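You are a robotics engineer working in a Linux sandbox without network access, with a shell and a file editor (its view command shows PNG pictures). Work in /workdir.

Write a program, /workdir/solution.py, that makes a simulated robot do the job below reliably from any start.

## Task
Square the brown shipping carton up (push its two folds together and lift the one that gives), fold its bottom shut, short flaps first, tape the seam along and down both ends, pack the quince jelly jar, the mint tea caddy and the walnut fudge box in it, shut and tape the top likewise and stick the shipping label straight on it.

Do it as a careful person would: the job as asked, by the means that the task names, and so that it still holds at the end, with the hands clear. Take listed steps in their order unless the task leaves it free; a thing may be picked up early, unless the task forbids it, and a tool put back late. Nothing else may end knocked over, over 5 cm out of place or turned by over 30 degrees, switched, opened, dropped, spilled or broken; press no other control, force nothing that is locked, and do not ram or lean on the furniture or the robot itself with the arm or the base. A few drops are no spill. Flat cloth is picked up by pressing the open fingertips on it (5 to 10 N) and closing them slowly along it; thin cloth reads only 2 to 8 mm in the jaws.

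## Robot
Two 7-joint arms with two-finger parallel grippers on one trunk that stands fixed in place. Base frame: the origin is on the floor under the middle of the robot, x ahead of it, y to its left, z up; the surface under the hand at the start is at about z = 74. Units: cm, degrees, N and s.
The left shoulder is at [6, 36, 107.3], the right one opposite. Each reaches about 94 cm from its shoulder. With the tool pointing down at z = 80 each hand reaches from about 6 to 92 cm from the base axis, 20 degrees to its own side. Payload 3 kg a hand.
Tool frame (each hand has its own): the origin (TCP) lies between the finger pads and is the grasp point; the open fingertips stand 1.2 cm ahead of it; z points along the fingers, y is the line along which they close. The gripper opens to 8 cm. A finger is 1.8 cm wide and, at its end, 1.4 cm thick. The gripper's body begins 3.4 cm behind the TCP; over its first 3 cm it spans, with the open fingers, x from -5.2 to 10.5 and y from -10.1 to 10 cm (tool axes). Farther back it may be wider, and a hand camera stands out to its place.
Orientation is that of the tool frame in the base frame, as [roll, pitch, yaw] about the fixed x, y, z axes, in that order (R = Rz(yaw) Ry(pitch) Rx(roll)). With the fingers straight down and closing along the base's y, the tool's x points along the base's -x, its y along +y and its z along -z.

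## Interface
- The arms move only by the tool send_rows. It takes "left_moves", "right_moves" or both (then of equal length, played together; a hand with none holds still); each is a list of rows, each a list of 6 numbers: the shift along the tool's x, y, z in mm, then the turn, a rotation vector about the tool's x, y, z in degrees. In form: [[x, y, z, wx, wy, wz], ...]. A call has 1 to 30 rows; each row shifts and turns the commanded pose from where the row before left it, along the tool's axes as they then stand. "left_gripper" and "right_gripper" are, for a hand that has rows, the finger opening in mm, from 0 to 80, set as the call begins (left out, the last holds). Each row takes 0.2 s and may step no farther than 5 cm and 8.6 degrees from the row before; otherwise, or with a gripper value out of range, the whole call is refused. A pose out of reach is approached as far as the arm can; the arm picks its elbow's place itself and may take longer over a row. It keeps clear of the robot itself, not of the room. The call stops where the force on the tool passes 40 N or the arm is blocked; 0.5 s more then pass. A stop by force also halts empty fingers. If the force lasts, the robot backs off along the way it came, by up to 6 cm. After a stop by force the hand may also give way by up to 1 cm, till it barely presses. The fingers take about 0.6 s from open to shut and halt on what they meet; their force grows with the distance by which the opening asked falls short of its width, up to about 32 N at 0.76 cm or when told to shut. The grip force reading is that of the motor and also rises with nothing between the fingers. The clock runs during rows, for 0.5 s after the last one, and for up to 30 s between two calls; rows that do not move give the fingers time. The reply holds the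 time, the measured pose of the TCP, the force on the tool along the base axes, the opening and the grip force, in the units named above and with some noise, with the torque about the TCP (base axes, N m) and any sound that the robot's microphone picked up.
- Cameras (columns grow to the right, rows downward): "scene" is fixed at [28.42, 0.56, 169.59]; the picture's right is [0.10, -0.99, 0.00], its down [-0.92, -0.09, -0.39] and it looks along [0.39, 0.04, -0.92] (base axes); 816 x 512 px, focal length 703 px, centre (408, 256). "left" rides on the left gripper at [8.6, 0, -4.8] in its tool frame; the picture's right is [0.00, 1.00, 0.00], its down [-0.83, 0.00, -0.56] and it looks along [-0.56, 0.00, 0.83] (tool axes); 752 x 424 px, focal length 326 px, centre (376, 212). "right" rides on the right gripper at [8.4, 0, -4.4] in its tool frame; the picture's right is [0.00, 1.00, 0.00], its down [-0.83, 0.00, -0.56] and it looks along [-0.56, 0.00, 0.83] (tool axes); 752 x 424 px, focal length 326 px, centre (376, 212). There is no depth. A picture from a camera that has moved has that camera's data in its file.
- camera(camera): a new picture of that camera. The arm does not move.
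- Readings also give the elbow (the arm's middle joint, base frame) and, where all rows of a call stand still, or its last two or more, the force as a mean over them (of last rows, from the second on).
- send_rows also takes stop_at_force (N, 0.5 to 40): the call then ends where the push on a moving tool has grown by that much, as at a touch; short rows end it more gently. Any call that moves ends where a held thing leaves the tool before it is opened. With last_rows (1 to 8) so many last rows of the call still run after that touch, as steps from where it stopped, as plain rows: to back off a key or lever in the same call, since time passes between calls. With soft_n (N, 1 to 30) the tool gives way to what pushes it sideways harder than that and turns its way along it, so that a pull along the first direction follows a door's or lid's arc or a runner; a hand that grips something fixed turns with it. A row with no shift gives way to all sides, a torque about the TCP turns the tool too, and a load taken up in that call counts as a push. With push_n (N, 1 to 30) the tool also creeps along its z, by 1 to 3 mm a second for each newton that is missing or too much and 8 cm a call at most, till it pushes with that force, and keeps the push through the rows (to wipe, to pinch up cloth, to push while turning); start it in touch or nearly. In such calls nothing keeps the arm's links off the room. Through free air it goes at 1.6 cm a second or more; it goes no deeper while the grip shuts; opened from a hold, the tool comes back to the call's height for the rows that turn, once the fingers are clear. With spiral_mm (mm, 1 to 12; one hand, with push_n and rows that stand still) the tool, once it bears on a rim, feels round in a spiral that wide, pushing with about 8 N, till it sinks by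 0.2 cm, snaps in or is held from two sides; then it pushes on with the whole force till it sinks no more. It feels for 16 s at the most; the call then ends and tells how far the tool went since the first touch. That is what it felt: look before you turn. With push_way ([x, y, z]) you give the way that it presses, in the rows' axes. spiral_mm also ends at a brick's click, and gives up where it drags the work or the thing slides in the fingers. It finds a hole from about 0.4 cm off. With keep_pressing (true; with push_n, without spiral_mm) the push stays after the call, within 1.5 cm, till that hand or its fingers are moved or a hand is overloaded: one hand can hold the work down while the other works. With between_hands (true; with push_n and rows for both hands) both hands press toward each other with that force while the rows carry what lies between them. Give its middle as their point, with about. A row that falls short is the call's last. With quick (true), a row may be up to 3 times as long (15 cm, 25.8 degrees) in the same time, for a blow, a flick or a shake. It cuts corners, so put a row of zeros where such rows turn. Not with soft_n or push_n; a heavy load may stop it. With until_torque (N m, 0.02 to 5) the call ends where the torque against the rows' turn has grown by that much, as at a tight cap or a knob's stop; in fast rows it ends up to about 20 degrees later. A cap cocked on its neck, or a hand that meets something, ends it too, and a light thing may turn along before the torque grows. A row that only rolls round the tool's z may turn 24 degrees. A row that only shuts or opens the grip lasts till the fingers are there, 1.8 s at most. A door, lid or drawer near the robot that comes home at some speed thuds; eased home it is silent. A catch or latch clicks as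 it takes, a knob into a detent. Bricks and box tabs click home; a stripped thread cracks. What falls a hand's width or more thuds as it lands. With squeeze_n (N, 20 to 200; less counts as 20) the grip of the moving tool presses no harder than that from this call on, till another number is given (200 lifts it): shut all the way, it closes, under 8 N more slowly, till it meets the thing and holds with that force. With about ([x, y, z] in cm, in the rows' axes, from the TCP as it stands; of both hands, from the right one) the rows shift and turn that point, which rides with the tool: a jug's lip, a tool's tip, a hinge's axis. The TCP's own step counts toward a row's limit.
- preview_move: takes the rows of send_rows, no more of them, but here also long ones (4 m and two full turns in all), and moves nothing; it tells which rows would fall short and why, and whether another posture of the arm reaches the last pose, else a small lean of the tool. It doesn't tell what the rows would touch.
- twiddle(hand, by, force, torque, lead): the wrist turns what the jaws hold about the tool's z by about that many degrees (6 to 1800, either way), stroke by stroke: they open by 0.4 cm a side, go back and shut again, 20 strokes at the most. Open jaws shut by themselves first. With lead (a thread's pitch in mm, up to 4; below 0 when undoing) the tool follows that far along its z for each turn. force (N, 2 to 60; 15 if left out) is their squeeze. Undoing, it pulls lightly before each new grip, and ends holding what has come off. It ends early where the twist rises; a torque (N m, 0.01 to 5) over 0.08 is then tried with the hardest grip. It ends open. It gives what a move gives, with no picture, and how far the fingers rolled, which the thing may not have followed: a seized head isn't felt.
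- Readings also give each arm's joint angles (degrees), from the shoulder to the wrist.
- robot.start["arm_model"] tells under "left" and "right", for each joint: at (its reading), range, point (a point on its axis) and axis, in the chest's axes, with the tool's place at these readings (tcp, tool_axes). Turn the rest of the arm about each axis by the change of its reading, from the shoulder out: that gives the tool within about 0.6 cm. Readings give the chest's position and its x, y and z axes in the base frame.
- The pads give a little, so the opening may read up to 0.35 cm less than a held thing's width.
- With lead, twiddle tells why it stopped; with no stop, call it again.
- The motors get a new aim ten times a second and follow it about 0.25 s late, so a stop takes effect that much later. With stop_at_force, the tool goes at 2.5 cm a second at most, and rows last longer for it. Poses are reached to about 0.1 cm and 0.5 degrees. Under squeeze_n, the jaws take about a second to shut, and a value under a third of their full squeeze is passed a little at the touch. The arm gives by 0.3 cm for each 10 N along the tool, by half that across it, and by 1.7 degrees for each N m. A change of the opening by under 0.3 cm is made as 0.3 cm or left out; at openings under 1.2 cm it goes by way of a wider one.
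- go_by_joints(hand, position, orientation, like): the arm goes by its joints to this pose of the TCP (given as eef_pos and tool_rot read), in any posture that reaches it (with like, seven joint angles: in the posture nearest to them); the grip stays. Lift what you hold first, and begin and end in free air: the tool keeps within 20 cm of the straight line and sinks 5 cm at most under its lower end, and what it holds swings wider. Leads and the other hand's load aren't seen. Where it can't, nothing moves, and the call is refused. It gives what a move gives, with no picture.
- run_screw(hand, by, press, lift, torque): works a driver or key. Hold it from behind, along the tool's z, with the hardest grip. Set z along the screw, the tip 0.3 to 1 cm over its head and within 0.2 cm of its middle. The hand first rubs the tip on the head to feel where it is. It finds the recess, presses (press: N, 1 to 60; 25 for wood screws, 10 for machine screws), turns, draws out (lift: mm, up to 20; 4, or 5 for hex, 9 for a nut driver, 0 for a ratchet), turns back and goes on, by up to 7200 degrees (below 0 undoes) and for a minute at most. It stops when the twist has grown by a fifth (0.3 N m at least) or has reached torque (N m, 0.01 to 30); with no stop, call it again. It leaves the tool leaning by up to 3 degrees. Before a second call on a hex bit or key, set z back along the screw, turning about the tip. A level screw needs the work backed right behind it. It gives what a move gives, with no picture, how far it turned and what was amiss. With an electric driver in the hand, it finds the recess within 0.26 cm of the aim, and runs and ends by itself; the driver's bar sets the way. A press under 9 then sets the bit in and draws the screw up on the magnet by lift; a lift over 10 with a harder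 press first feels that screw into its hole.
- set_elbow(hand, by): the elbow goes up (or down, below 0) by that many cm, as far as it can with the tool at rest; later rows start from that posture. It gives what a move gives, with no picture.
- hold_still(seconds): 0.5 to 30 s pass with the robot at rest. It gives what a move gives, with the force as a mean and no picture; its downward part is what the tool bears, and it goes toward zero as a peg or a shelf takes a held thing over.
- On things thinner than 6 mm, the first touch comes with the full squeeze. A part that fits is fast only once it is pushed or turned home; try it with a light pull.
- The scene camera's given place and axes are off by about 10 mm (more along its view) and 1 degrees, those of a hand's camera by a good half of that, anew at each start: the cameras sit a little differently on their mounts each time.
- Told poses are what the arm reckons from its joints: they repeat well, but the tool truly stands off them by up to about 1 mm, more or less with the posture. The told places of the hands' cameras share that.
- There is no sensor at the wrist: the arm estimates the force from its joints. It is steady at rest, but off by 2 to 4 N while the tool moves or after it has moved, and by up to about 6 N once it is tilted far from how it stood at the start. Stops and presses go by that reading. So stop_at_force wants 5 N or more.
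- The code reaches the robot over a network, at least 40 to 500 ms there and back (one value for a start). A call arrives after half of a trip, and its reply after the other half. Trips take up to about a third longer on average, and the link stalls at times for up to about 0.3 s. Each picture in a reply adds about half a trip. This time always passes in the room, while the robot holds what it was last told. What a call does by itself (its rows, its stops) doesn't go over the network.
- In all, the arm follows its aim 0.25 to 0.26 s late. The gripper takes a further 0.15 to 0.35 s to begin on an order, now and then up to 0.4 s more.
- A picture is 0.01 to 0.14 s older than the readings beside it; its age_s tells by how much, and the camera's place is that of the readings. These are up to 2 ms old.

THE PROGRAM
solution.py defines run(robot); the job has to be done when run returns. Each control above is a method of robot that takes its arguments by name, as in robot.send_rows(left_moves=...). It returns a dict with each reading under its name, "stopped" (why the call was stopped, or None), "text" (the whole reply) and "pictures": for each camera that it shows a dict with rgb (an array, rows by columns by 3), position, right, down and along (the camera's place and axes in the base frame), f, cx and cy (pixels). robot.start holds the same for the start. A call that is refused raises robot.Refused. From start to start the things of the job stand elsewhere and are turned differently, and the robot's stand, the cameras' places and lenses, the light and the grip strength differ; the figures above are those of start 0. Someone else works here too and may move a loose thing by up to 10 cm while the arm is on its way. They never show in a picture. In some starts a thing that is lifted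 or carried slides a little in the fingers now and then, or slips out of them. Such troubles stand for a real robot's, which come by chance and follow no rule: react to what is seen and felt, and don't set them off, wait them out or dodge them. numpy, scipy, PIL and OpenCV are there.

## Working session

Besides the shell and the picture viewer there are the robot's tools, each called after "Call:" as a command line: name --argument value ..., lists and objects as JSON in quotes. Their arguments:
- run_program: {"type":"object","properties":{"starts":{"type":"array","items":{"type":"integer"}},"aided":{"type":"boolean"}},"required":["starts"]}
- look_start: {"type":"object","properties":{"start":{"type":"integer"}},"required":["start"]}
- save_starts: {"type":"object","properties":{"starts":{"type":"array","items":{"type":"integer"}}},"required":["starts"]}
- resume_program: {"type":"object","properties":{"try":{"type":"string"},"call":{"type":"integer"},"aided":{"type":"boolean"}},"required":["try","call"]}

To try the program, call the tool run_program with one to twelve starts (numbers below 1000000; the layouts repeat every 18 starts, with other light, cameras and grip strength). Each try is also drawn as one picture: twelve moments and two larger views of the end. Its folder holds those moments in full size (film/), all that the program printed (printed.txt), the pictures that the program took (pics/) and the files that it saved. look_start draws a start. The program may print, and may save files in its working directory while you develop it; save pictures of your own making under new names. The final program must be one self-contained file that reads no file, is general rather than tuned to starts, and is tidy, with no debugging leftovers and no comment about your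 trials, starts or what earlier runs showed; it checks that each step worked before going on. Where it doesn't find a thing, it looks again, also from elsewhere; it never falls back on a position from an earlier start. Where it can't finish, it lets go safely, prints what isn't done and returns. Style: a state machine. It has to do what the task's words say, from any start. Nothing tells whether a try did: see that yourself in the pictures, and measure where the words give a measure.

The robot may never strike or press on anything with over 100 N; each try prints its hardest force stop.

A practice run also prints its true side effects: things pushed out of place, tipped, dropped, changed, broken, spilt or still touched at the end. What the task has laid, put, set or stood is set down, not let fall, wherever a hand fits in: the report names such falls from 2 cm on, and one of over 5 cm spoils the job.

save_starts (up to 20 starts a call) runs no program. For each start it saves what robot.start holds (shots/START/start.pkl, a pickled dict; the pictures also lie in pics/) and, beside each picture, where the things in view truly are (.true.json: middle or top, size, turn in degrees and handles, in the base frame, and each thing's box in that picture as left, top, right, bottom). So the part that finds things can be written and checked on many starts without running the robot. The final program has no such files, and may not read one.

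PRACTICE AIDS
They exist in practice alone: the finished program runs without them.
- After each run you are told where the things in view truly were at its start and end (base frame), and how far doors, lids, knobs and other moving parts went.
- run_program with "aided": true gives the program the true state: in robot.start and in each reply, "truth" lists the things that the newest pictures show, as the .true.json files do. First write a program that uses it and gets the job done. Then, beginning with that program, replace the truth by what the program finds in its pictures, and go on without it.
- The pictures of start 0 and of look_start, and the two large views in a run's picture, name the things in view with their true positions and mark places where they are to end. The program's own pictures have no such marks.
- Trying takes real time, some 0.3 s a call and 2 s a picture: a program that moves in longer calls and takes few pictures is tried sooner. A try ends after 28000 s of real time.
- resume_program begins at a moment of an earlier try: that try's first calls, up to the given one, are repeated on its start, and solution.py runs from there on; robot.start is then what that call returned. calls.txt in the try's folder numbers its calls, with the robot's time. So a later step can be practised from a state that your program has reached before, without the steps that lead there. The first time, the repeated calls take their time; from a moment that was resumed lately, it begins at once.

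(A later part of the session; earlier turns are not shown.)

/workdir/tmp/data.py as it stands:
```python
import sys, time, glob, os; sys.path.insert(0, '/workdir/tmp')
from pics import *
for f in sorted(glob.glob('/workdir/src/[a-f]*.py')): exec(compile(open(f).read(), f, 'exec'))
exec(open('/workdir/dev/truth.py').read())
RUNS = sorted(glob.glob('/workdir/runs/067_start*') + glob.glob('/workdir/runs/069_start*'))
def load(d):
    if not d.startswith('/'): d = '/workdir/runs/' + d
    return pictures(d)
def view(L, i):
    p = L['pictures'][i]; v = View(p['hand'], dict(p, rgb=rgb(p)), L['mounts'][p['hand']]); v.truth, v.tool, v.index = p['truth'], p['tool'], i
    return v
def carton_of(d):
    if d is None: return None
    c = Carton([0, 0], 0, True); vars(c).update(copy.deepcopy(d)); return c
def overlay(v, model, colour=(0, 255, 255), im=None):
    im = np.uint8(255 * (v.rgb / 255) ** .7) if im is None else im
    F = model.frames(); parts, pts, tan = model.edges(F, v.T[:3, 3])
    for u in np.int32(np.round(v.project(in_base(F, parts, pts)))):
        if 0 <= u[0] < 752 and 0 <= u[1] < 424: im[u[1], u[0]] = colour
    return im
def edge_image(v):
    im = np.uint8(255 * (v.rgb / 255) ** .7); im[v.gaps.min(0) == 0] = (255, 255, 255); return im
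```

```bash
cd /workdir && grep -E "^==|JUMP|drag|grasp|release|caddy (Thi|Top) [0-9]|> carton" runs/103_start77/trace.txt | sed -n '1,62p' | cut -c1-118
```

```text
== seek_gift 0 after call 225
   > carton ST 63.9,-6.4 y-5.6 s93 -0,-71,0,-73/90,90,90,90 sh0.84 t1  TRUE ST 63.8,-6.2 y-5.7 s93 0,-72,0,-72/90,90,9
   > caddy Top 58.3,56.5,73.4 y-178.2 sh0.74 col0.00  TRUE 79.2,1.2 y-28.0 t89
   > caddy Thi 77.5,5.6,73.4 y0.0 sh0.61 col0.31  TRUE 79.2,1.2 y-28.0 t89
   > caddy Top 79.1,2.1,73.4 y148.5 sh0.73 col0.63  TRUE 79.2,1.2 y-28.0 t89
   > caddy Top 60.9,56.5,73.4 y0.1 sh0.64 col0.00  TRUE 79.2,1.2 y-28.0 t89
== pick_toppled_gift 0 after call 245
   > caddy Top 79.4,1.5,72.8 y140.9 sh0.75 col0.74  TRUE 79.2,1.2 y-28.0 t89
 #248 655s drag:1240  R 52.1,-34.0,113.0 F-1,-0,1 w7.99/0 q17,-18,-13,128,-4,69,6 e-38 
 #249 657s drag:1241  L 52.8,-5.4,97.0 F2,3,2 w5.45/0 q29,19,14,109,-6,52,-50 e26 
 #250 659s drag:1242  L 52.8,-5.4,90.0 F1,3,2 w5.45/0 q29,26,13,111,-8,44,-49 e24 
 #252 664s drag:1246  L 47.8,-5.4,90.0 F1,1,1 w0.34/26 q30,20,15,119,-8,41,-46 e25 
 #253 667s drag:1247  L 47.8,-5.4,90.0 F1,1,1 w3.04/0 q30,20,15,119,-8,41,-46 e25 
 #254 668s drag:1248  L 47.9,-5.3,99.0 F1,1,0 w3.04/0 q29,12,16,116,-4,52,-48 e27 
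== seek_gift 1 after call 254
   > carton ST 59.0,-6.8 y-8.2 s93 0,-71,-0,-73/90,90,90,90 sh0.87 t1  TRUE ST 58.9,-6.7 y-8.4 s93 0,-72,-0,-72/90,90,
   > caddy Thi 74.5,6.6,73.4 y0.0 sh0.69 col0.65  TRUE 79.2,1.3 y-28.0 t89
   > caddy Thi 74.6,6.3,73.4 y0.0 sh0.64 col0.57  TRUE 79.2,1.3 y-28.0 t89
   > caddy Top 79.0,1.9,73.4 y146.8 sh0.77 col0.73  TRUE 79.2,1.3 y-28.0 t89
== pick_toppled_gift 1 after call 274
   > caddy Top 79.2,1.4,72.8 y153.4 sh0.91 col0.68  TRUE 79.2,1.3 y-28.0 t89
 #277 715s reach_out:1637 JUMP L 71.3,34.8,101.0 F-1,2,1 w7.99/0 q-25,18,27,109,-4,44,-204 e40 
 #279 723s grasp_gift:1537  L 80.9,0.6,81.3 F1,2,1 w7.99/0 q16,70,18,51,-21,49,-174 e25 
 #280 725s grasp_gift:1538  L 80.8,0.5,76.7 F1,1,1 w7.99/0 q17,76,18,46,-21,48,-174 e24 
 #281 728s grasp_gift:1541  L 80.8,0.6,76.7 F0,2,1 w4.97/16 q17,76,18,46,-21,48,-174 e24 
== set_gift_down 0 after call 281
 #284 742s draw_back:1644 JUMP L 71.3,34.9,101.0 F1,1,1 w4.96/16 q2,21,-2,99,1,60,0 e35 
 #285 748s reach_out:1637 JUMP L 71.2,34.9,101.0 F-1,3,0 w4.96/16 q-44,23,48,109,-16,45,-196 e44 
 #287 752s release_gift:1627  L 75.4,40.8,79.7 F1,1,1 w4.96/16 q-34,50,31,98,-32,30,-194 e49 
 #288 756s release_gift:1628  L 75.4,40.8,76.7 F-0,1,1 w4.96/16 q-32,54,30,97,-34,28,-194 e48 STOP stopped in row 12 (
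 #289 758s release_gift:1629  L 75.4,40.8,76.7 F0,1,1 w7.97/0 q-32,54,30,97,-34,28,-194 e48 
 #290 759s release_gift:1631  L 74.3,41.3,81.5 F0,2,1 w7.97/0 q-36,47,33,102,-32,31,-194 e49 
 #292 769s draw_back:1644 JUMP L 71.2,34.8,101.1 F-0,1,1 w7.97/0 q2,21,-0,99,0,60,1 e36 
== seek_gift 2 after call 292
   > carton ST 59.0,-6.8 y-8.2 s93 1,-71,-0,-72/90,90,90,90 sh0.89 t1  TRUE ST 58.9,-6.7 y-8.4 s93 0,-72,-0,-72/90,90,
   > caddy Top 73.8,41.6,73.4 y151.7 sh0.68 col0.76  TRUE 74.1,42.0 y-28.0 t89
   > caddy Top 73.8,41.7,73.4 y157.0 sh0.77 col0.85  TRUE 74.1,42.0 y-28.0 t89
   > caddy Top 92.5,-4.3,73.4 y90.4 sh0.61 col0.00  TRUE 74.1,42.0 y-28.0 t89
   > caddy Top 74.2,41.5,73.4 y156.1 sh0.66 col0.62  TRUE 74.1,42.0 y-28.0 t89
   > caddy Top 74.2,41.5,73.4 y158.7 sh0.68 col0.71  TRUE 74.1,42.0 y-28.0 t89
== pick_toppled_gift 2 after call 312
   > caddy Top 74.3,42.1,72.8 y151.5 sh0.93 col0.47  TRUE 74.1,42.0 y-28.0 t89
 #315 811s reach_out:1637 JUMP L 71.3,34.9,101.0 F0,3,2 w7.97/0 q-3,16,3,109,7,44,-33 e36 
 #317 816s grasp_gift:1537  L 72.7,43.0,81.2 F-1,2,2 w7.97/0 q-10,39,4,106,10,26,-45 e40 
 #318 818s grasp_gift:1538  L 72.7,43.0,76.6 F-0,4,1 w7.97/0 q-11,44,5,104,10,22,-46 e40 
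 #319 821s grasp_gift:1541  L 72.7,43.0,76.7 F-0,4,1 w5.05/16 q-11,44,5,104,10,22,-46 e40 
== set_gift_down 1 after call 319
 #321 827s draw_back:1644 JUMP L 71.2,34.9,101.0 F-0,2,-1 w5.05/16 q2,21,-1,99,0,60,1 e35 
 #322 832s reach_out:1637 JUMP L 71.3,34.8,101.0 F-1,0,1 w5.05/16 q2,12,-4,125,152,39,19 e36 
 #324 836s release_gift:1627  L 75.0,39.0,82.5 F-1,-0,2 w5.04/16 q-1,41,-6,114,154,56,15 e37 
 #325 840s release_gift:1628  L 75.0,38.9,79.7 F-1,0,2 w5.04/16 q-1,44,-6,112,155,58,14 e37 STOP stopped in row 12 (le
 #326 842s release_gift:1629  L 75.0,38.9,79.7 F-1,1,2 w7.99/0 q-1,44,-6,112,155,58,14 e37 
 #327 843s release_gift:1631  L 70.3,40.3,80.6 F-1,1,3 w7.99/0 q-3,39,-6,122,153,62,13 e38 
 #329 851s draw_back:1644 JUMP L 71.2,34.9,101.0 F-0,2,1 w7.99/0 q2,21,-1,99,0,60,1 e35 
== seek_gift 3 after call 329
   > carton ST 59.0,-6.9 y-8.2 s93 1,-71,-0,-73/90,90,90,90 sh0.88 t1  TRUE ST 58.9,-6.7 y-8.4 s93 0,-72,-0,-72/90,90,
   > caddy Thi 74.9,38.5,73.4 y0.0 sh0.94 col0.99  TRUE 75.1,38.8 y-162.0 t0
== pick_gift 0 after call 341
 #342 871s drag:1240  R 52.0,-34.0,113.0 F-2,-1,1 w7.99/0 q14,-18,-10,128,-3,69,5 e-38 
 #343 874s drag:1241  L 47.9,-5.2,96.9 F0,3,2 w5.50/0 q19,15,27,117,-9,50,-48 e28 
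 #344 876s drag:1242  L 47.9,-5.1,89.8 F1,2,1 w5.50/0 q21,22,24,119,-14,42,-44 e26 
 #346 882s drag:1246  L 52.6,-4.8,89.8 F-1,1,1 w0.34/27 q20,27,23,111,-14,45,-45 e26 
```

```bash
cd /workdir && ls && wc -l src/* && cat build.py && ls -d runs/* 2>/dev/null | tail -20
```

```text
build.py
dev
pics
runs
shots
solution.py
src
start0
tmp
trace.txt
  112 src/a_geometry.py
  132 src/b_views.py
  245 src/c_models.py
  189 src/d_finding.py
  139 src/e_arms.py
  194 src/f_poses.py
  740 src/g_job.py
 1751 total
"""python3 build.py final|aided|shadow [extra files] [--resume RUN CALL] [--until STATE[:END]]"""
import sys, glob, re, pickle
mode = sys.argv[1]; args = sys.argv[2:]
s = ''.join(open(f).read() for f in sorted(glob.glob('/workdir/src/*.py')))
if mode != 'final':
    names = sorted(set(re.findall(r"'([a-z_]+)'", s)) - {'due', 'end'} & set(re.findall(r'    def (\w+)\(self\):', s)) | {'survey', 'recover'})
    s += '\nSTATES_DEV = %r\n' % names + open('/workdir/dev/truth.py').read() + open('/workdir/dev/trace.py').read() + open(f'/workdir/dev/{mode}.py').read()
    for a in args:
        if a.endswith('.py'): s += open(a).read()
    if '--until' in args:
        st, _, end = args[args.index('--until') + 1].partition(':')
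        s += f"\n_u = Job.{st}\nJob.{st} = lambda self: None if {end!r} in ('', self.end) else _u(self)\n"
    if '--resume' in args:
        run, call = args[args.index('--resume') + 1:][:2]
        name, state = pickle.load(open(f'/workdir/runs/{run}/log.pkl', 'rb'))['saves'][int(call)]
        if 'wall' not in state['things']:
            G = {}; exec(open('/workdir/tmp/data.py').read(), G); L = G['load'](run)
            state['things']['wall'] = G['find_edge']([G['view'](L, i) for i in range(8)], [78, 85, 74.], -G['Y'])
        s += f"""
_state = pickle.loads({pickle.dumps(state, 2)!r})
def _resume(self):
    self.arms.wait(.5); self.arms.settle(); vars(self).update(_state); NCALL[0] += {call}
    c = self.carton; self.carton = Carton([0, 0], 0, True); vars(self.carton).update(c)
    return {name!r}
Job.survey = _resume
_Arms = Arms.__init__
def _ai(self, robot):
    self.robot, self.sounds = robot, []; self.reading = robot.hold_still(seconds=.5); self.settle()
Arms.__init__ = _ai
"""
open('/workdir/solution.py', 'w').write(s)
print(mode, len(s.split('\n')), 'lines')
runs/095_start1007
runs/096_start1007
runs/097_start1007
runs/098_start77
runs/098_start78
runs/098_start79
runs/098_start80
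runs/098_start81
runs/098_start82
runs/098_start83
runs/098_start84
runs/098_start85
runs/098_start86
runs/098_start87
runs/098_start88
runs/099_start85
runs/100_start85
runs/101_start85
runs/102_start77
runs/103_start77
```

```bash
cd /workdir && cat src/a_geometry.py src/b_views.py src/c_models.py
```

```text
"""Squares, shuts, tapes, packs and labels a shipping carton with two arms. Units: cm, degrees, N."""
import collections
import contextlib
import copy
import functools
import itertools
import math
import re

import cv2
import numpy as np
from scipy.optimize import least_squares
from scipy.spatial.transform import Rotation

# ---------------------------------------------------------------- geometry

X, Y, Z = np.eye(3)
TABLE = 74.0
HANDS = {'left': 1, 'right': -1}


def unit(v):
    v = np.asarray(v, float)
    return v / np.linalg.norm(v)


def sin(degrees):
    return math.sin(math.radians(degrees))


def cos(degrees):
    return math.cos(math.radians(degrees))


def wrap(angle, period=360):
    return (angle + period / 2) % period - period / 2


def turn(axis, degrees):
    x, y, z = axis
    K = np.array([[0, -z, y], [z, 0, -x], [-y, x, 0]])
    return np.eye(3) + sin(degrees) * K + (1 - cos(degrees)) * K @ K


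def axes(z, x):
    """Rotation with the given z axis and its x axis as near as can be to x."""
    z = unit(z)
    x = unit(np.asarray(x, float) - z * np.dot(x, z))
    return np.column_stack([x, np.cross(z, x), z])


def pose(position, R=np.eye(3)):
    T = np.eye(4)
    T[:3, :3], T[:3, 3] = R, position
    return T


def level(position, yaw):
    return pose(position, turn(Z, yaw))


def yaw_of(T):
    return math.degrees(math.atan2(T[1, 0], T[0, 0]))


def apply(T, points):
    return np.asarray(points, float) @ T[:3, :3].T + T[:3, 3]


def local(T, points):
    return (np.asarray(points, float) - T[:3, 3]) @ T[:3, :3]


def in_base(frames, parts, vectors, points=True):
    """Points or directions in the base frame, each given in the frame of its part."""
    return np.einsum('nij,nj->ni', frames[parts, :3, :3], vectors) + points * frames[parts, :3, 3]


def shifted(T, by):
    return pose(T[:3, 3] + np.asarray(by, float), T[:3, :3])


def lifted(T, height):
    return pose([T[0, 3], T[1, 3], height], T[:3, :3])


def placed(R, tool_point, place):
    """Pose with rotation R that puts a point of the tool at a place."""
    return pose(np.asarray(place, float) - R @ np.asarray(tool_point, float), R)


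def blend(A, B, share):
    spin = Rotation.from_matrix(A[:3, :3].T @ B[:3, :3]).as_rotvec()
    return pose(A[:3, 3] + share * (B[:3, 3] - A[:3, 3]), A[:3, :3] @ Rotation.from_rotvec(share * spin).as_matrix())


def apart(A, B):
    """Distance and angle between two poses."""
    angle = Rotation.from_matrix(A[:3, :3].T @ B[:3, :3]).magnitude()
    return float(np.linalg.norm(A[:3, 3] - B[:3, 3])), math.degrees(angle)


def both(make):
    """What make gives for each side (1 is left), by hand."""
    return {hand: make(side) for hand, side in HANDS.items()}


def other_hand(hand):
    return 'right' if hand == 'left' else 'left'


DOWN = axes(-Z, -X)


# ---------------------------------------------------------------- pictures

DIRECTIONS = 12
STILL = np.zeros((1, 3))

# Colours, as the logarithms of red over green, blue over green and green, each with its spread.
COLOURS = {
    'mat': ((-.1, -.25, 4.4), (.17, .17, 1.5)), 'card': ((.33, -.46, 4.3), (.2, .25, 2)),
    'gift board': ((.28, -.5, 4.6), (.2, .22, 1.1)), 'mailing board': ((.24, -.38, 4.8), (.22, .25, 1.2)),
    'jar': ((.3, -.78, 4.6), (.25, .3, 1.3)), 'caddy': ((-.45, -.58, 4.4), (.33, .35, 1.3)),
    'fudge': ((.12, -.19, 5.1), (.23, .23, 1.1)), 'label': ((.04, -.05, 5.35), (.23, .23, 1)),
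    'gun': ((1, -.1, 4.2), (.6, .45, 1.6)),
}


class View:
    """A hand camera's picture with the camera's pose."""

    def __init__(self, hand, picture, mount=np.eye(4)):
        self.hand, self.rgb = hand, np.ascontiguousarray(picture['rgb'])
        self.f, self.centre = picture['f'], np.array([picture['cx'], picture['cy']], float) - .5
        self.told = pose(picture['position'], axes(picture['along'], picture['right']))
        self.T = self.told @ mount
        self.size = np.array(self.rgb.shape[1::-1])
        self.maps = {}

    def project(self, points):
        p = local(self.T, points)
        return self.centre + self.f * p[..., :2] / np.maximum(p[..., 2:], 1e-3)

    def rays(self, pixels):
        p = (np.asarray(pixels, float) - self.centre) / self.f
        return np.concatenate([p, np.ones_like(p[..., :1])], -1)

    def free(self, pixels, margin=3):
        """Which pixels lie inside the picture and clear of the camera's own open fingers."""
        u, v = np.moveaxis(self.rays(pixels)[..., :2], -1, 0)
        inside = ((pixels >= margin) & (pixels <= self.size - 1 - margin)).all(-1)
        return inside & ~((v > .2) & (abs(u) > .3) & (abs(u) < .62 + 1.3 * (v - .2)))

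    def usable(self):
        return np.array([self.free(np.column_stack(np.broadcast_arrays(np.arange(self.size[0]), row))) for row in range(self.size[1])])

    def tones(self):
        return cv2.GaussianBlur(np.log(self.rgb + np.float32(10)), (0, 0), .9)

    def gaps(self):
        """For each direction, the distance in tenths of a pixel from each pixel to the nearest edge that runs that way."""
        dx, dy = (cv2.Sobel(self.tones, -1, *order, scale=125) for order in ((1, 0), (0, 1)))
        edges = (cv2.Canny(np.int16(dx), np.int16(dy), 35, 80, L2gradient=True) > 0) & self.usable
        a, b = (cv2.GaussianBlur(term.sum(2), (0, 0), 1.5) for term in (-2 * dx * dy, dy * dy - dx * dx))
        direction = np.arctan2(a, b) * DIRECTIONS / (2 * np.pi)
        clear = (np.uint8(~edges | (abs(wrap(direction - k, DIRECTIONS)) > 1)) for k in range(DIRECTIONS))
        return np.array([cv2.convertScaleAbs(cv2.distanceTransform(mask, cv2.DIST_L2, 3).clip(0, 25), alpha=10) for mask in clear])

    def support(self, tolerance, direction, row, column):
        """Near 1 on an edge that runs in this direction, and near 0 on average, however busy the picture is."""
        near = np.exp(-.5 * (np.arange(256, dtype=np.float32) / (10 * tolerance)) ** 2)
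        if tolerance not in self.maps:
            self.maps[tolerance] = np.array([cv2.blur(near[gaps], (61, 61))[::8, ::8].copy() for gaps in self.gaps])
        return (near[self.gaps[direction, row, column]] - self.maps[tolerance][direction, row >> 3, column >> 3]) * self.usable[row, column]

    def likeness(self, colour, points, shifts=STILL):
        """For each shift of the points: 1 where they have this colour, -1 where they have another, 0 where they are not seen."""
        if colour not in self.maps:
            middle, spread = np.float32(COLOURS[colour])
            off = (self.tones @ np.float32([[1, 0, 0], [-1, -1, 1], [0, 1, 0]]) - middle) / spread
            self.maps[colour] = np.int8((200 * np.exp(-.5 * (off ** 2).sum(2) ** 2) - 100) * self.usable)
        return self.maps[colour][self.trace(points, Z, shifts)[1:]] / 100

    def trace(self, points, tangents=Z, shifts=STILL):
        """For each shift of the points: the direction of their tangents in the picture, their row and their column."""
        R = self.T[:3, :3]
        x, y, z = np.float32(local(self.T, points).T)[:, None] + np.float32(shifts @ R).T[..., None]
        u, v = x / np.maximum(z, 1e-3), y / np.maximum(z, 1e-3)
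        dx, dy, dz = np.float32(tangents @ R).T
        direction = np.int32(np.arctan2(dy - v * dz, dx - u * dz) * (DIRECTIONS / np.pi) + (DIRECTIONS + .5)) % DIRECTIONS
        column, row = (np.int32(np.clip(self.f * w + float(c + .5), 0, n - 1)) for w, c, n in zip((u, v), self.centre, self.size))
        return direction, row, column

    def edge_near(self, pixels, normals, reach):
        """How far along each normal the clearest edge within reach lies, and whether there is one."""
        steps = np.arange(-reach - 1, reach + 1.1, .5)
        slope = 0
        for aside in (-1.5, 0, 1.5):
            line = (pixels + aside * normals[:, ::-1] * [1, -1])[:, None] + steps[:, None] * normals[:, None]
            tones = cv2.remap(self.tones, np.float32(line), None, cv2.INTER_LINEAR)
            slope = slope + (tones[:, 2:] - tones[:, :-2]) / 3
        slope = np.linalg.norm(slope, axis=2)
        before, at, after = slope[:, :-2], slope[:, 1:-1], slope[:, 2:]
        merit = np.sqrt(at) * ((at >= before) & (at > after) & (at > .03)) * np.exp(-(steps[2:-2] / reach) ** 2)
        best = np.arange(len(pixels)), merit.argmax(1)
        between = (after - before)[best] / np.maximum((2 * at - before - after)[best], 1e-6) / 4
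        return steps[2:-2][best[1]] + between, merit[best] > 0


def calibrate(views):
    """Corrections to the told mounts of the hand cameras, from features matched between overlapping views."""
    sift, matcher, found = cv2.SIFT_create(2500, contrastThreshold=.012), cv2.BFMatcher(), []
    for view in views:
        grey = cv2.cvtColor(view.rgb, cv2.COLOR_RGB2GRAY)
        keys, marks = sift.detectAndCompute(np.uint8(255 * np.sqrt(grey / 255)), None)
        pixels = np.array([k.pt for k in keys]) - .25
        keep = view.free(pixels) & (np.array([k.size for k in keys]) < 12)
        found.append((view.rays(pixels[keep]), np.sqrt(marks[keep] / marks[keep].sum(1, keepdims=True))))
    pairs = []
    for i, j in itertools.combinations(range(len(views)), 2):
        good = [a for a, b in matcher.knnMatch(found[i][1], found[j][1], k=2) if a.distance < .8 * b.distance]
        pairs.append((views[i], views[j], found[i][0][[m.queryIdx for m in good]], found[j][0][[m.trainIdx for m in good]]))

    def mounts(p):
        return {hand: pose(q[:3], Rotation.from_rotvec(q[3:], degrees=True).as_matrix()) for hand, q in zip(HANDS, p.reshape(2, 6))}

    def misses(p):
        M, out = mounts(p), []
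        for a, b, ra, rb in pairs:
            T = np.linalg.inv(a.told @ M[a.hand]) @ b.told @ M[b.hand]
            E = np.cross(T[:3, 3], T[:3, :3].T).T
            la, lb = rb @ E.T, ra @ E
            out.append(a.f * (ra * la).sum(1) / np.sqrt((la[:, :2] ** 2 + lb[:, :2] ** 2).sum(1) + 1e-12))
        return np.concatenate(out)

    p = np.zeros(12)
    for scale, gate in ((3, 14), (1, 6), (.4, 2)):
        use = abs(misses(p)) < gate
        p = least_squares(lambda q: np.r_[misses(q)[use], q * .6], p, loss='cauchy', f_scale=scale).x
    return mounts(p), int((abs(misses(p)) < .8).sum())


# ---------------------------------------------------------------- the things of the job

LENGTH, WIDTH, CARD, FLAP = 11., 7.5, .35, 7.6   # half inner length, half inner width, thickness, flap depth
SHORT_HINGE, LONG_HINGE, LID = 4.7, 5.1, 5.3     # heights over the middle of the walls
FLAT = 2.                                        # angle between the walls of the flat carton
BOARD = 1.2
GIFTS = {'jar': 7.1, 'caddy': 7.5, 'fudge': 4.}  # heights, in the order of packing
ROUND, RADIUS = ('jar', 'caddy'), 2.65
AXIS = (BOARD + RADIUS) * Z                      # the middle of a round gift that lies on its side
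BOARDS = {'gift board': tuple(GIFTS), 'mailing board': ('gun', 'label')}
LABEL = np.array([5.7, 3.8, 8.7])                # half length, half width, height on the feeder

# Room that each thing takes up, as ranges of x, y and z in its own frame, whose origin is on the table.
BULK = {
    'mailing board': [((-16.5, 16.5), (-13.75, 13.75), (-2, BOARD))],
    'gift board': [((-14.5, 14.5), (-5, 5), (-2, BOARD))],
    'label': [((-3.3, 8.5), (-6, 6), (0, 8.7)), ((-5.7, 0), (-3.8, 3.8), (8, 8.8))],
    'gun': [((-15.3, 0), (-2.7, -.7), (0, 5.6)), ((-1.7, 9.3), (-2, 4), (0, 7)), ((1, 6.6), (-4.6, 6.5), (0, 7)),
            ((9, 15.4), (-6.3, 0), (0, 7))],
    'jar': [((-2.7, 2.7), (-2.7, 2.7), (0, 8.3))],
    'caddy': [((-2.6, 2.6), (-2.6, 2.6), (0, 8.7))],
    'fudge': [((-2.3, 2.3), (-3.75, 3.75), (0, 5.2))],
    'open carton': [((-12, 12), (-8.5, 8.5), (0, 18)), ((-12, 12), (-16, 16), (9.5, 13.5))],
    'wall': [((-60, 60), (2.6, 50), (0, 100))],   # from the mat's left edge
}


def lattice(*ranges):
    """Points about a centimetre apart that fill a box."""
    return np.array(list(itertools.product(*(np.linspace(a, b, 2 + int((b - a) / 1.3)) for a, b in ranges))))


def hand_points(opening):
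    fingers = [lattice((-.9, .9), sorted(side * np.array([opening / 2, opening / 2 + thick])), height)
               for side in (1, -1) for thick, height in ((1.4, (0, 1.2)), (2.6, (-3.4, -1)))]
    return np.vstack(fingers + [lattice((-2.1, 2.9), (-10.1, 10.1), (-6, -3.4)), lattice((-5.2, -2.1), (-3, 3), (-7, -5.5)),
                                lattice((2.9, 10.9), (-2.6, 2.6), (-6, -4.6))])


def clearance(points, things):
    """Least distance from the points to any of the things; below zero inside one."""
    least = math.inf
    for name, T in things.items():
        p = local(T, points)
        for box in np.array(BULK[name]):
            out = abs(p - box.mean(1)) - np.diff(box)[:, 0] / 2
            least = min(least, (np.linalg.norm(np.maximum(out, 0), axis=1) + np.minimum(out.max(1), 0)).min())
    return least


def rectangle(x, y, z, count=60):
    """Points and tangents along a level rectangle."""
    corners = np.array([(x[0], y[0], z), (x[1], y[0], z), (x[1], y[1], z), (x[0], y[1], z)])
    sides = np.roll(corners, -1, 0) - corners
    counts = np.ceil(count * abs(sides).sum(1) / abs(sides).sum())
    return np.array([[*(corner + side * (k + .5) / n), *unit(side)] for corner, side, n in zip(corners, sides, counts) for k in np.arange(n)])


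def ring(x, y, z, radius):
    return np.array([[x + radius * cos(a), y + radius * sin(a), z, -sin(a), cos(a), 0] for a in range(0, 360, 10)])


# The outline of each thing's top, and the part of the top that has its colour.
TOPS = {
    'mailing board': (rectangle((-16.5, 16.5), (-13.75, 13.75), BOARD), lattice((-15, 15), (-12, 12), (BOARD, BOARD))[::26]),
    'gift board': (rectangle((-14.5, 14.5), (-5, 5), BOARD), lattice((-13.5, 13.5), (-4, 4), (BOARD, BOARD))[::10]),
    'label': (rectangle((-5.8, 5.8), (-3.85, 3.85), 8.8), lattice((-5, 5), (-3.2, 3.2), (8.7, 8.7))[::6]),
    'gun': (np.vstack([rectangle((-15.3, -2.3), (-2.7, -.7), 5.4, 40), ring(3.8, .95, 6.6, 3.75), ring(3.8, .95, 6.6, 5.5)]),
            lattice((-14.5, -3), (-1.7, -1.7), (5.6, 5.6))[::4]),
    'jar': (ring(0, 0, 8.25, 2.6), ring(0, 0, 8.3, 1.7)[::4, :3]),
    'caddy': (ring(0, 0, 8.6, 2.58), ring(0, 0, 8.7, 1.7)[::4, :3]),
    'fudge': (rectangle((-2.3, 2.3), (-3.75, 3.75), 5.2, 40), lattice((-1.7, 1.7), (-3, 3), (5.2, 5.2))[::4]),
}


def plate_rims(halves):
    """Points along the rims of plates: the plate of each, its place and tangent there, and the two faces that meet at it."""
    rims = []
    for part, half in enumerate(halves):
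        for along, a, b in itertools.product((0, 1), (1, -1), (1, -1)):
            tangent, faces = np.eye(3)[along], a * np.eye(3)[1 - along] + b * Z
            if part < 4 or faces[1] >= 0:
                rims += [(part, faces * half + at * tangent, tangent, faces)
                         for at in np.linspace(.6 - half[along], half[along] - .6, round(2 * half[along]))]
    return [np.array(column) for column in zip(*rims)]


class Model:
    """Something that stands at a place, turned by a yaw, and is made of parts that each have a frame."""
    colour_weight = .12

    def changed(self, **changes):
        other = copy.deepcopy(self)
        vars(other).update(changes)
        return other

    def nudged(self, by):
        return self.changed(place=self.place + by[:2], yaw=wrap(self.yaw + by[2]))


class Thing(Model):
    """A rigid thing that stands level, known by its top."""

    def __init__(self, name, T):
        self.name, self.place, self.height, self.yaw = name, T[:2, 3], T[2, 3], yaw_of(T)
        self.slack = np.array([3, 3, 10. * (name not in ROUND)])
        if name in ROUND:
            self.colour_weight = .3

    @property
    def T(self):
        return level([*self.place, self.height], self.yaw)

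    def frames(self):
        return self.T[None]

    def faces(self, frames):
        return apply(frames[0], TOPS[self.name][1])

    def edges(self, frames, eye, depth=1):
        outline = TOPS[self.name][0]
        return np.zeros(len(outline), int), outline[:, :3], outline[:, 3:]


class Toppled(Thing):
    """A round gift on its side, with its lid toward the x of its frame."""
    BANDS = {'jar': 2.9, 'caddy': 1.7}   # where it has the colour of its top, however it has rolled

    def __init__(self, name, T):
        super().__init__(name, T)
        self.slack[2] = 10

    @staticmethod
    def hoop(x, angles):
        """Points and tangents round the gift, at angles from its upper side."""
        return np.array([[x, RADIUS * sin(a), AXIS[2] + RADIUS * cos(a), 0, cos(a), -sin(a)] for a in angles])

    def faces(self, frames):
        return apply(frames[0], self.hoop(self.BANDS[self.name], range(-40, 41, 10))[:, :3])

    def edges(self, frames, eye, depth=1):
        x, y, z = local(frames[0], eye) - AXIS
        facing, half = math.degrees(math.atan2(y, z)), GIFTS[self.name] / 2
        sides = [[at, *point[1:3], *X] for point in self.hoop(0, (facing - 85, facing + 85)) for at in np.linspace(.7 - half, half - .7, 12)]
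        ends = [self.hoop(end * half, facing + 180 * (end * x > half) + np.linspace(-65, 65, 10)) for end in (1, -1)]
        outline = np.vstack([sides, *ends])
        return np.zeros(len(outline), int), outline[:, :3], outline[:, 3:]


class Carton(Model):
    """The carton as four walls and eight flaps.

    In its frame, x runs along the seam and z toward the end that is being worked on. That end is up when the
    carton stands and faces the robot when it lies on a short wall. Flaps are listed for that end and then the
    other, each as +x, +y, -x, -y, in degrees folded inward. skew is the angle between the walls.
    """
    name = 'card'
    WALLS = np.array([(WIDTH, SHORT_HINGE, CARD / 2), (LENGTH, LONG_HINGE, CARD / 2)] * 2)
    HALVES = np.vstack([WALLS] + [WALLS * [1, 0, 1] + [-.3, FLAP / 2, 0]] * 2)
    RIMS = plate_rims(HALVES)

    def __init__(self, place, yaw, lying, skew=90.):
        self.place, self.yaw, self.lying, self.skew = np.array(place[:2], float), yaw, lying, skew
        self.flaps = np.zeros((2, 4))
        self.taped = [False, False]

    @property
    def foot(self):
        return LID if self.taped[1] else LONG_HINGE + FLAP

    @property
    def T(self):
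        if not self.lying:
            return level([*self.place, TABLE + self.foot], self.yaw)
        R = turn(Z, self.yaw) @ turn(Y, -90) @ turn(Z, 90 - self.skew)
        return pose([*self.place, TABLE + CARD + LENGTH * sin(self.skew)], R)

    @property
    def slack(self):
        """How freely place, yaw, skew and the upper flaps may be fitted."""
        return np.array([3, 3, 10, 10 * (self.skew > 10)] + [0 if self.lying or self.taped[0] else 5] * 4)

    def nudged(self, by):
        other = super().nudged(by)
        other.skew += by[3]
        other.flaps[0] += by[4:]
        return other

    def frames(self):
        """Frames of the walls and of the flaps, with x along the plate and z across its thickness."""
        short = np.array([cos(self.skew), sin(self.skew), 0])
        along = np.array([short, -X, -short, X])
        out = np.cross(along, Z)
        middles = np.array([LENGTH * X, WIDTH * short, -LENGTH * X, -WIDTH * short]) + CARD / 2 * out
        frames = np.tile(np.eye(4), (3, 4, 1, 1))
        frames[:, :, :3, 0], frames[0, :, :3, 1], frames[0, :, :3, 3] = along, Z, middles
        for flaps, end, angles in zip(frames[1:], (Z, -Z), np.radians(self.flaps)[..., None]):
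            flaps[:, :3, 1] = end * np.cos(angles) - out * np.sin(angles)
            flaps[:, :3, 3] = middles + self.WALLS[:, 1:2] * end + FLAP / 2 * flaps[:, :3, 1]
        frames[..., :3, 2] = np.cross(frames[..., :3, 0], frames[..., :3, 1])
        return self.T @ frames.reshape(-1, 4, 4)

    def faces(self, frames):
        spots = self.HALVES[:, None] * [(a, b, 0) for a in (-.75, 0, .75) for b in (-.6, .6)]
        return (spots @ frames[:, :3, :3].swapaxes(1, 2) + frames[:, None, :3, 3]).reshape(-1, 3)

    def edges(self, frames, eye, depth=1):
        """The points that outline a plate as seen from eye and that no other plate hides, or with more depth, backs."""
        parts, points, tangents, faces = self.RIMS
        eyes = np.einsum('ni,nij->nj', eye - frames[:, :3, 3], frames[:, :3, :3])
        outline = (faces * eyes[parts] > self.HALVES[parts]).sum(1) == 1
        parts, points, tangents = parts[outline], points[outline], tangents[outline]
        rays = (in_base(frames, parts, points) - eye) @ frames[:, :3, :3] + 1e-9
        a, b = ((side * self.HALVES - eyes)[:, None] / rays for side in (1, -1))
        hits = np.minimum(a, b).max(2) < np.minimum(np.maximum(a, b).min(2), depth)
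        hinged = np.where((parts < 4) & (tangents[:, 0] > 0), parts + np.where(points[:, 1] > 0, 4, 8), parts)
        hits[[parts, hinged], np.arange(len(parts))] = False
        seen = ~hits.any(0)
        return parts[seen], points[seen], tangents[seen]

    def flipped(self):
        """The carton with its other end as the one that is being worked on."""
        return self.changed(skew=180 - self.skew, flaps=self.flaps[::-1, [2, 1, 0, 3]], taped=self.taped[::-1])

    def postures(self):
        """The ways in which the carton may have come to rest if a step went wrong."""
        standing = self.changed(lying=False, skew=90., taped=[False, self.taped[1]])
        ways = [standing, standing.changed(lying=True, yaw=0)]
        if self.taped[1]:
            return ways + [standing.flipped()]
        return ways + [Carton(self.place, 0, True, FLAT)]

    def facing(self, yaw):
        """The standing carton, described from whichever of its two ends brings its yaw nearer to this one."""
        if abs(wrap(self.yaw - yaw)) <= 90:
            return self
        return self.changed(yaw=wrap(self.yaw + 180), flaps=np.roll(self.flaps, 2, 1))

    def grounded(self, T, gap=0):
        """Pose T of the carton, moved up or down to leave this gap to the table."""
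        ends = [LID if taped else LONG_HINGE + FLAP for taped in self.taped]
        corners = list(itertools.product((-LENGTH - CARD, LENGTH + CARD), (-WIDTH - CARD, WIDTH + CARD), (ends[0], -ends[1])))
        return shifted(T, Z * (TABLE + gap - apply(T, corners)[:, 2].min()))
```

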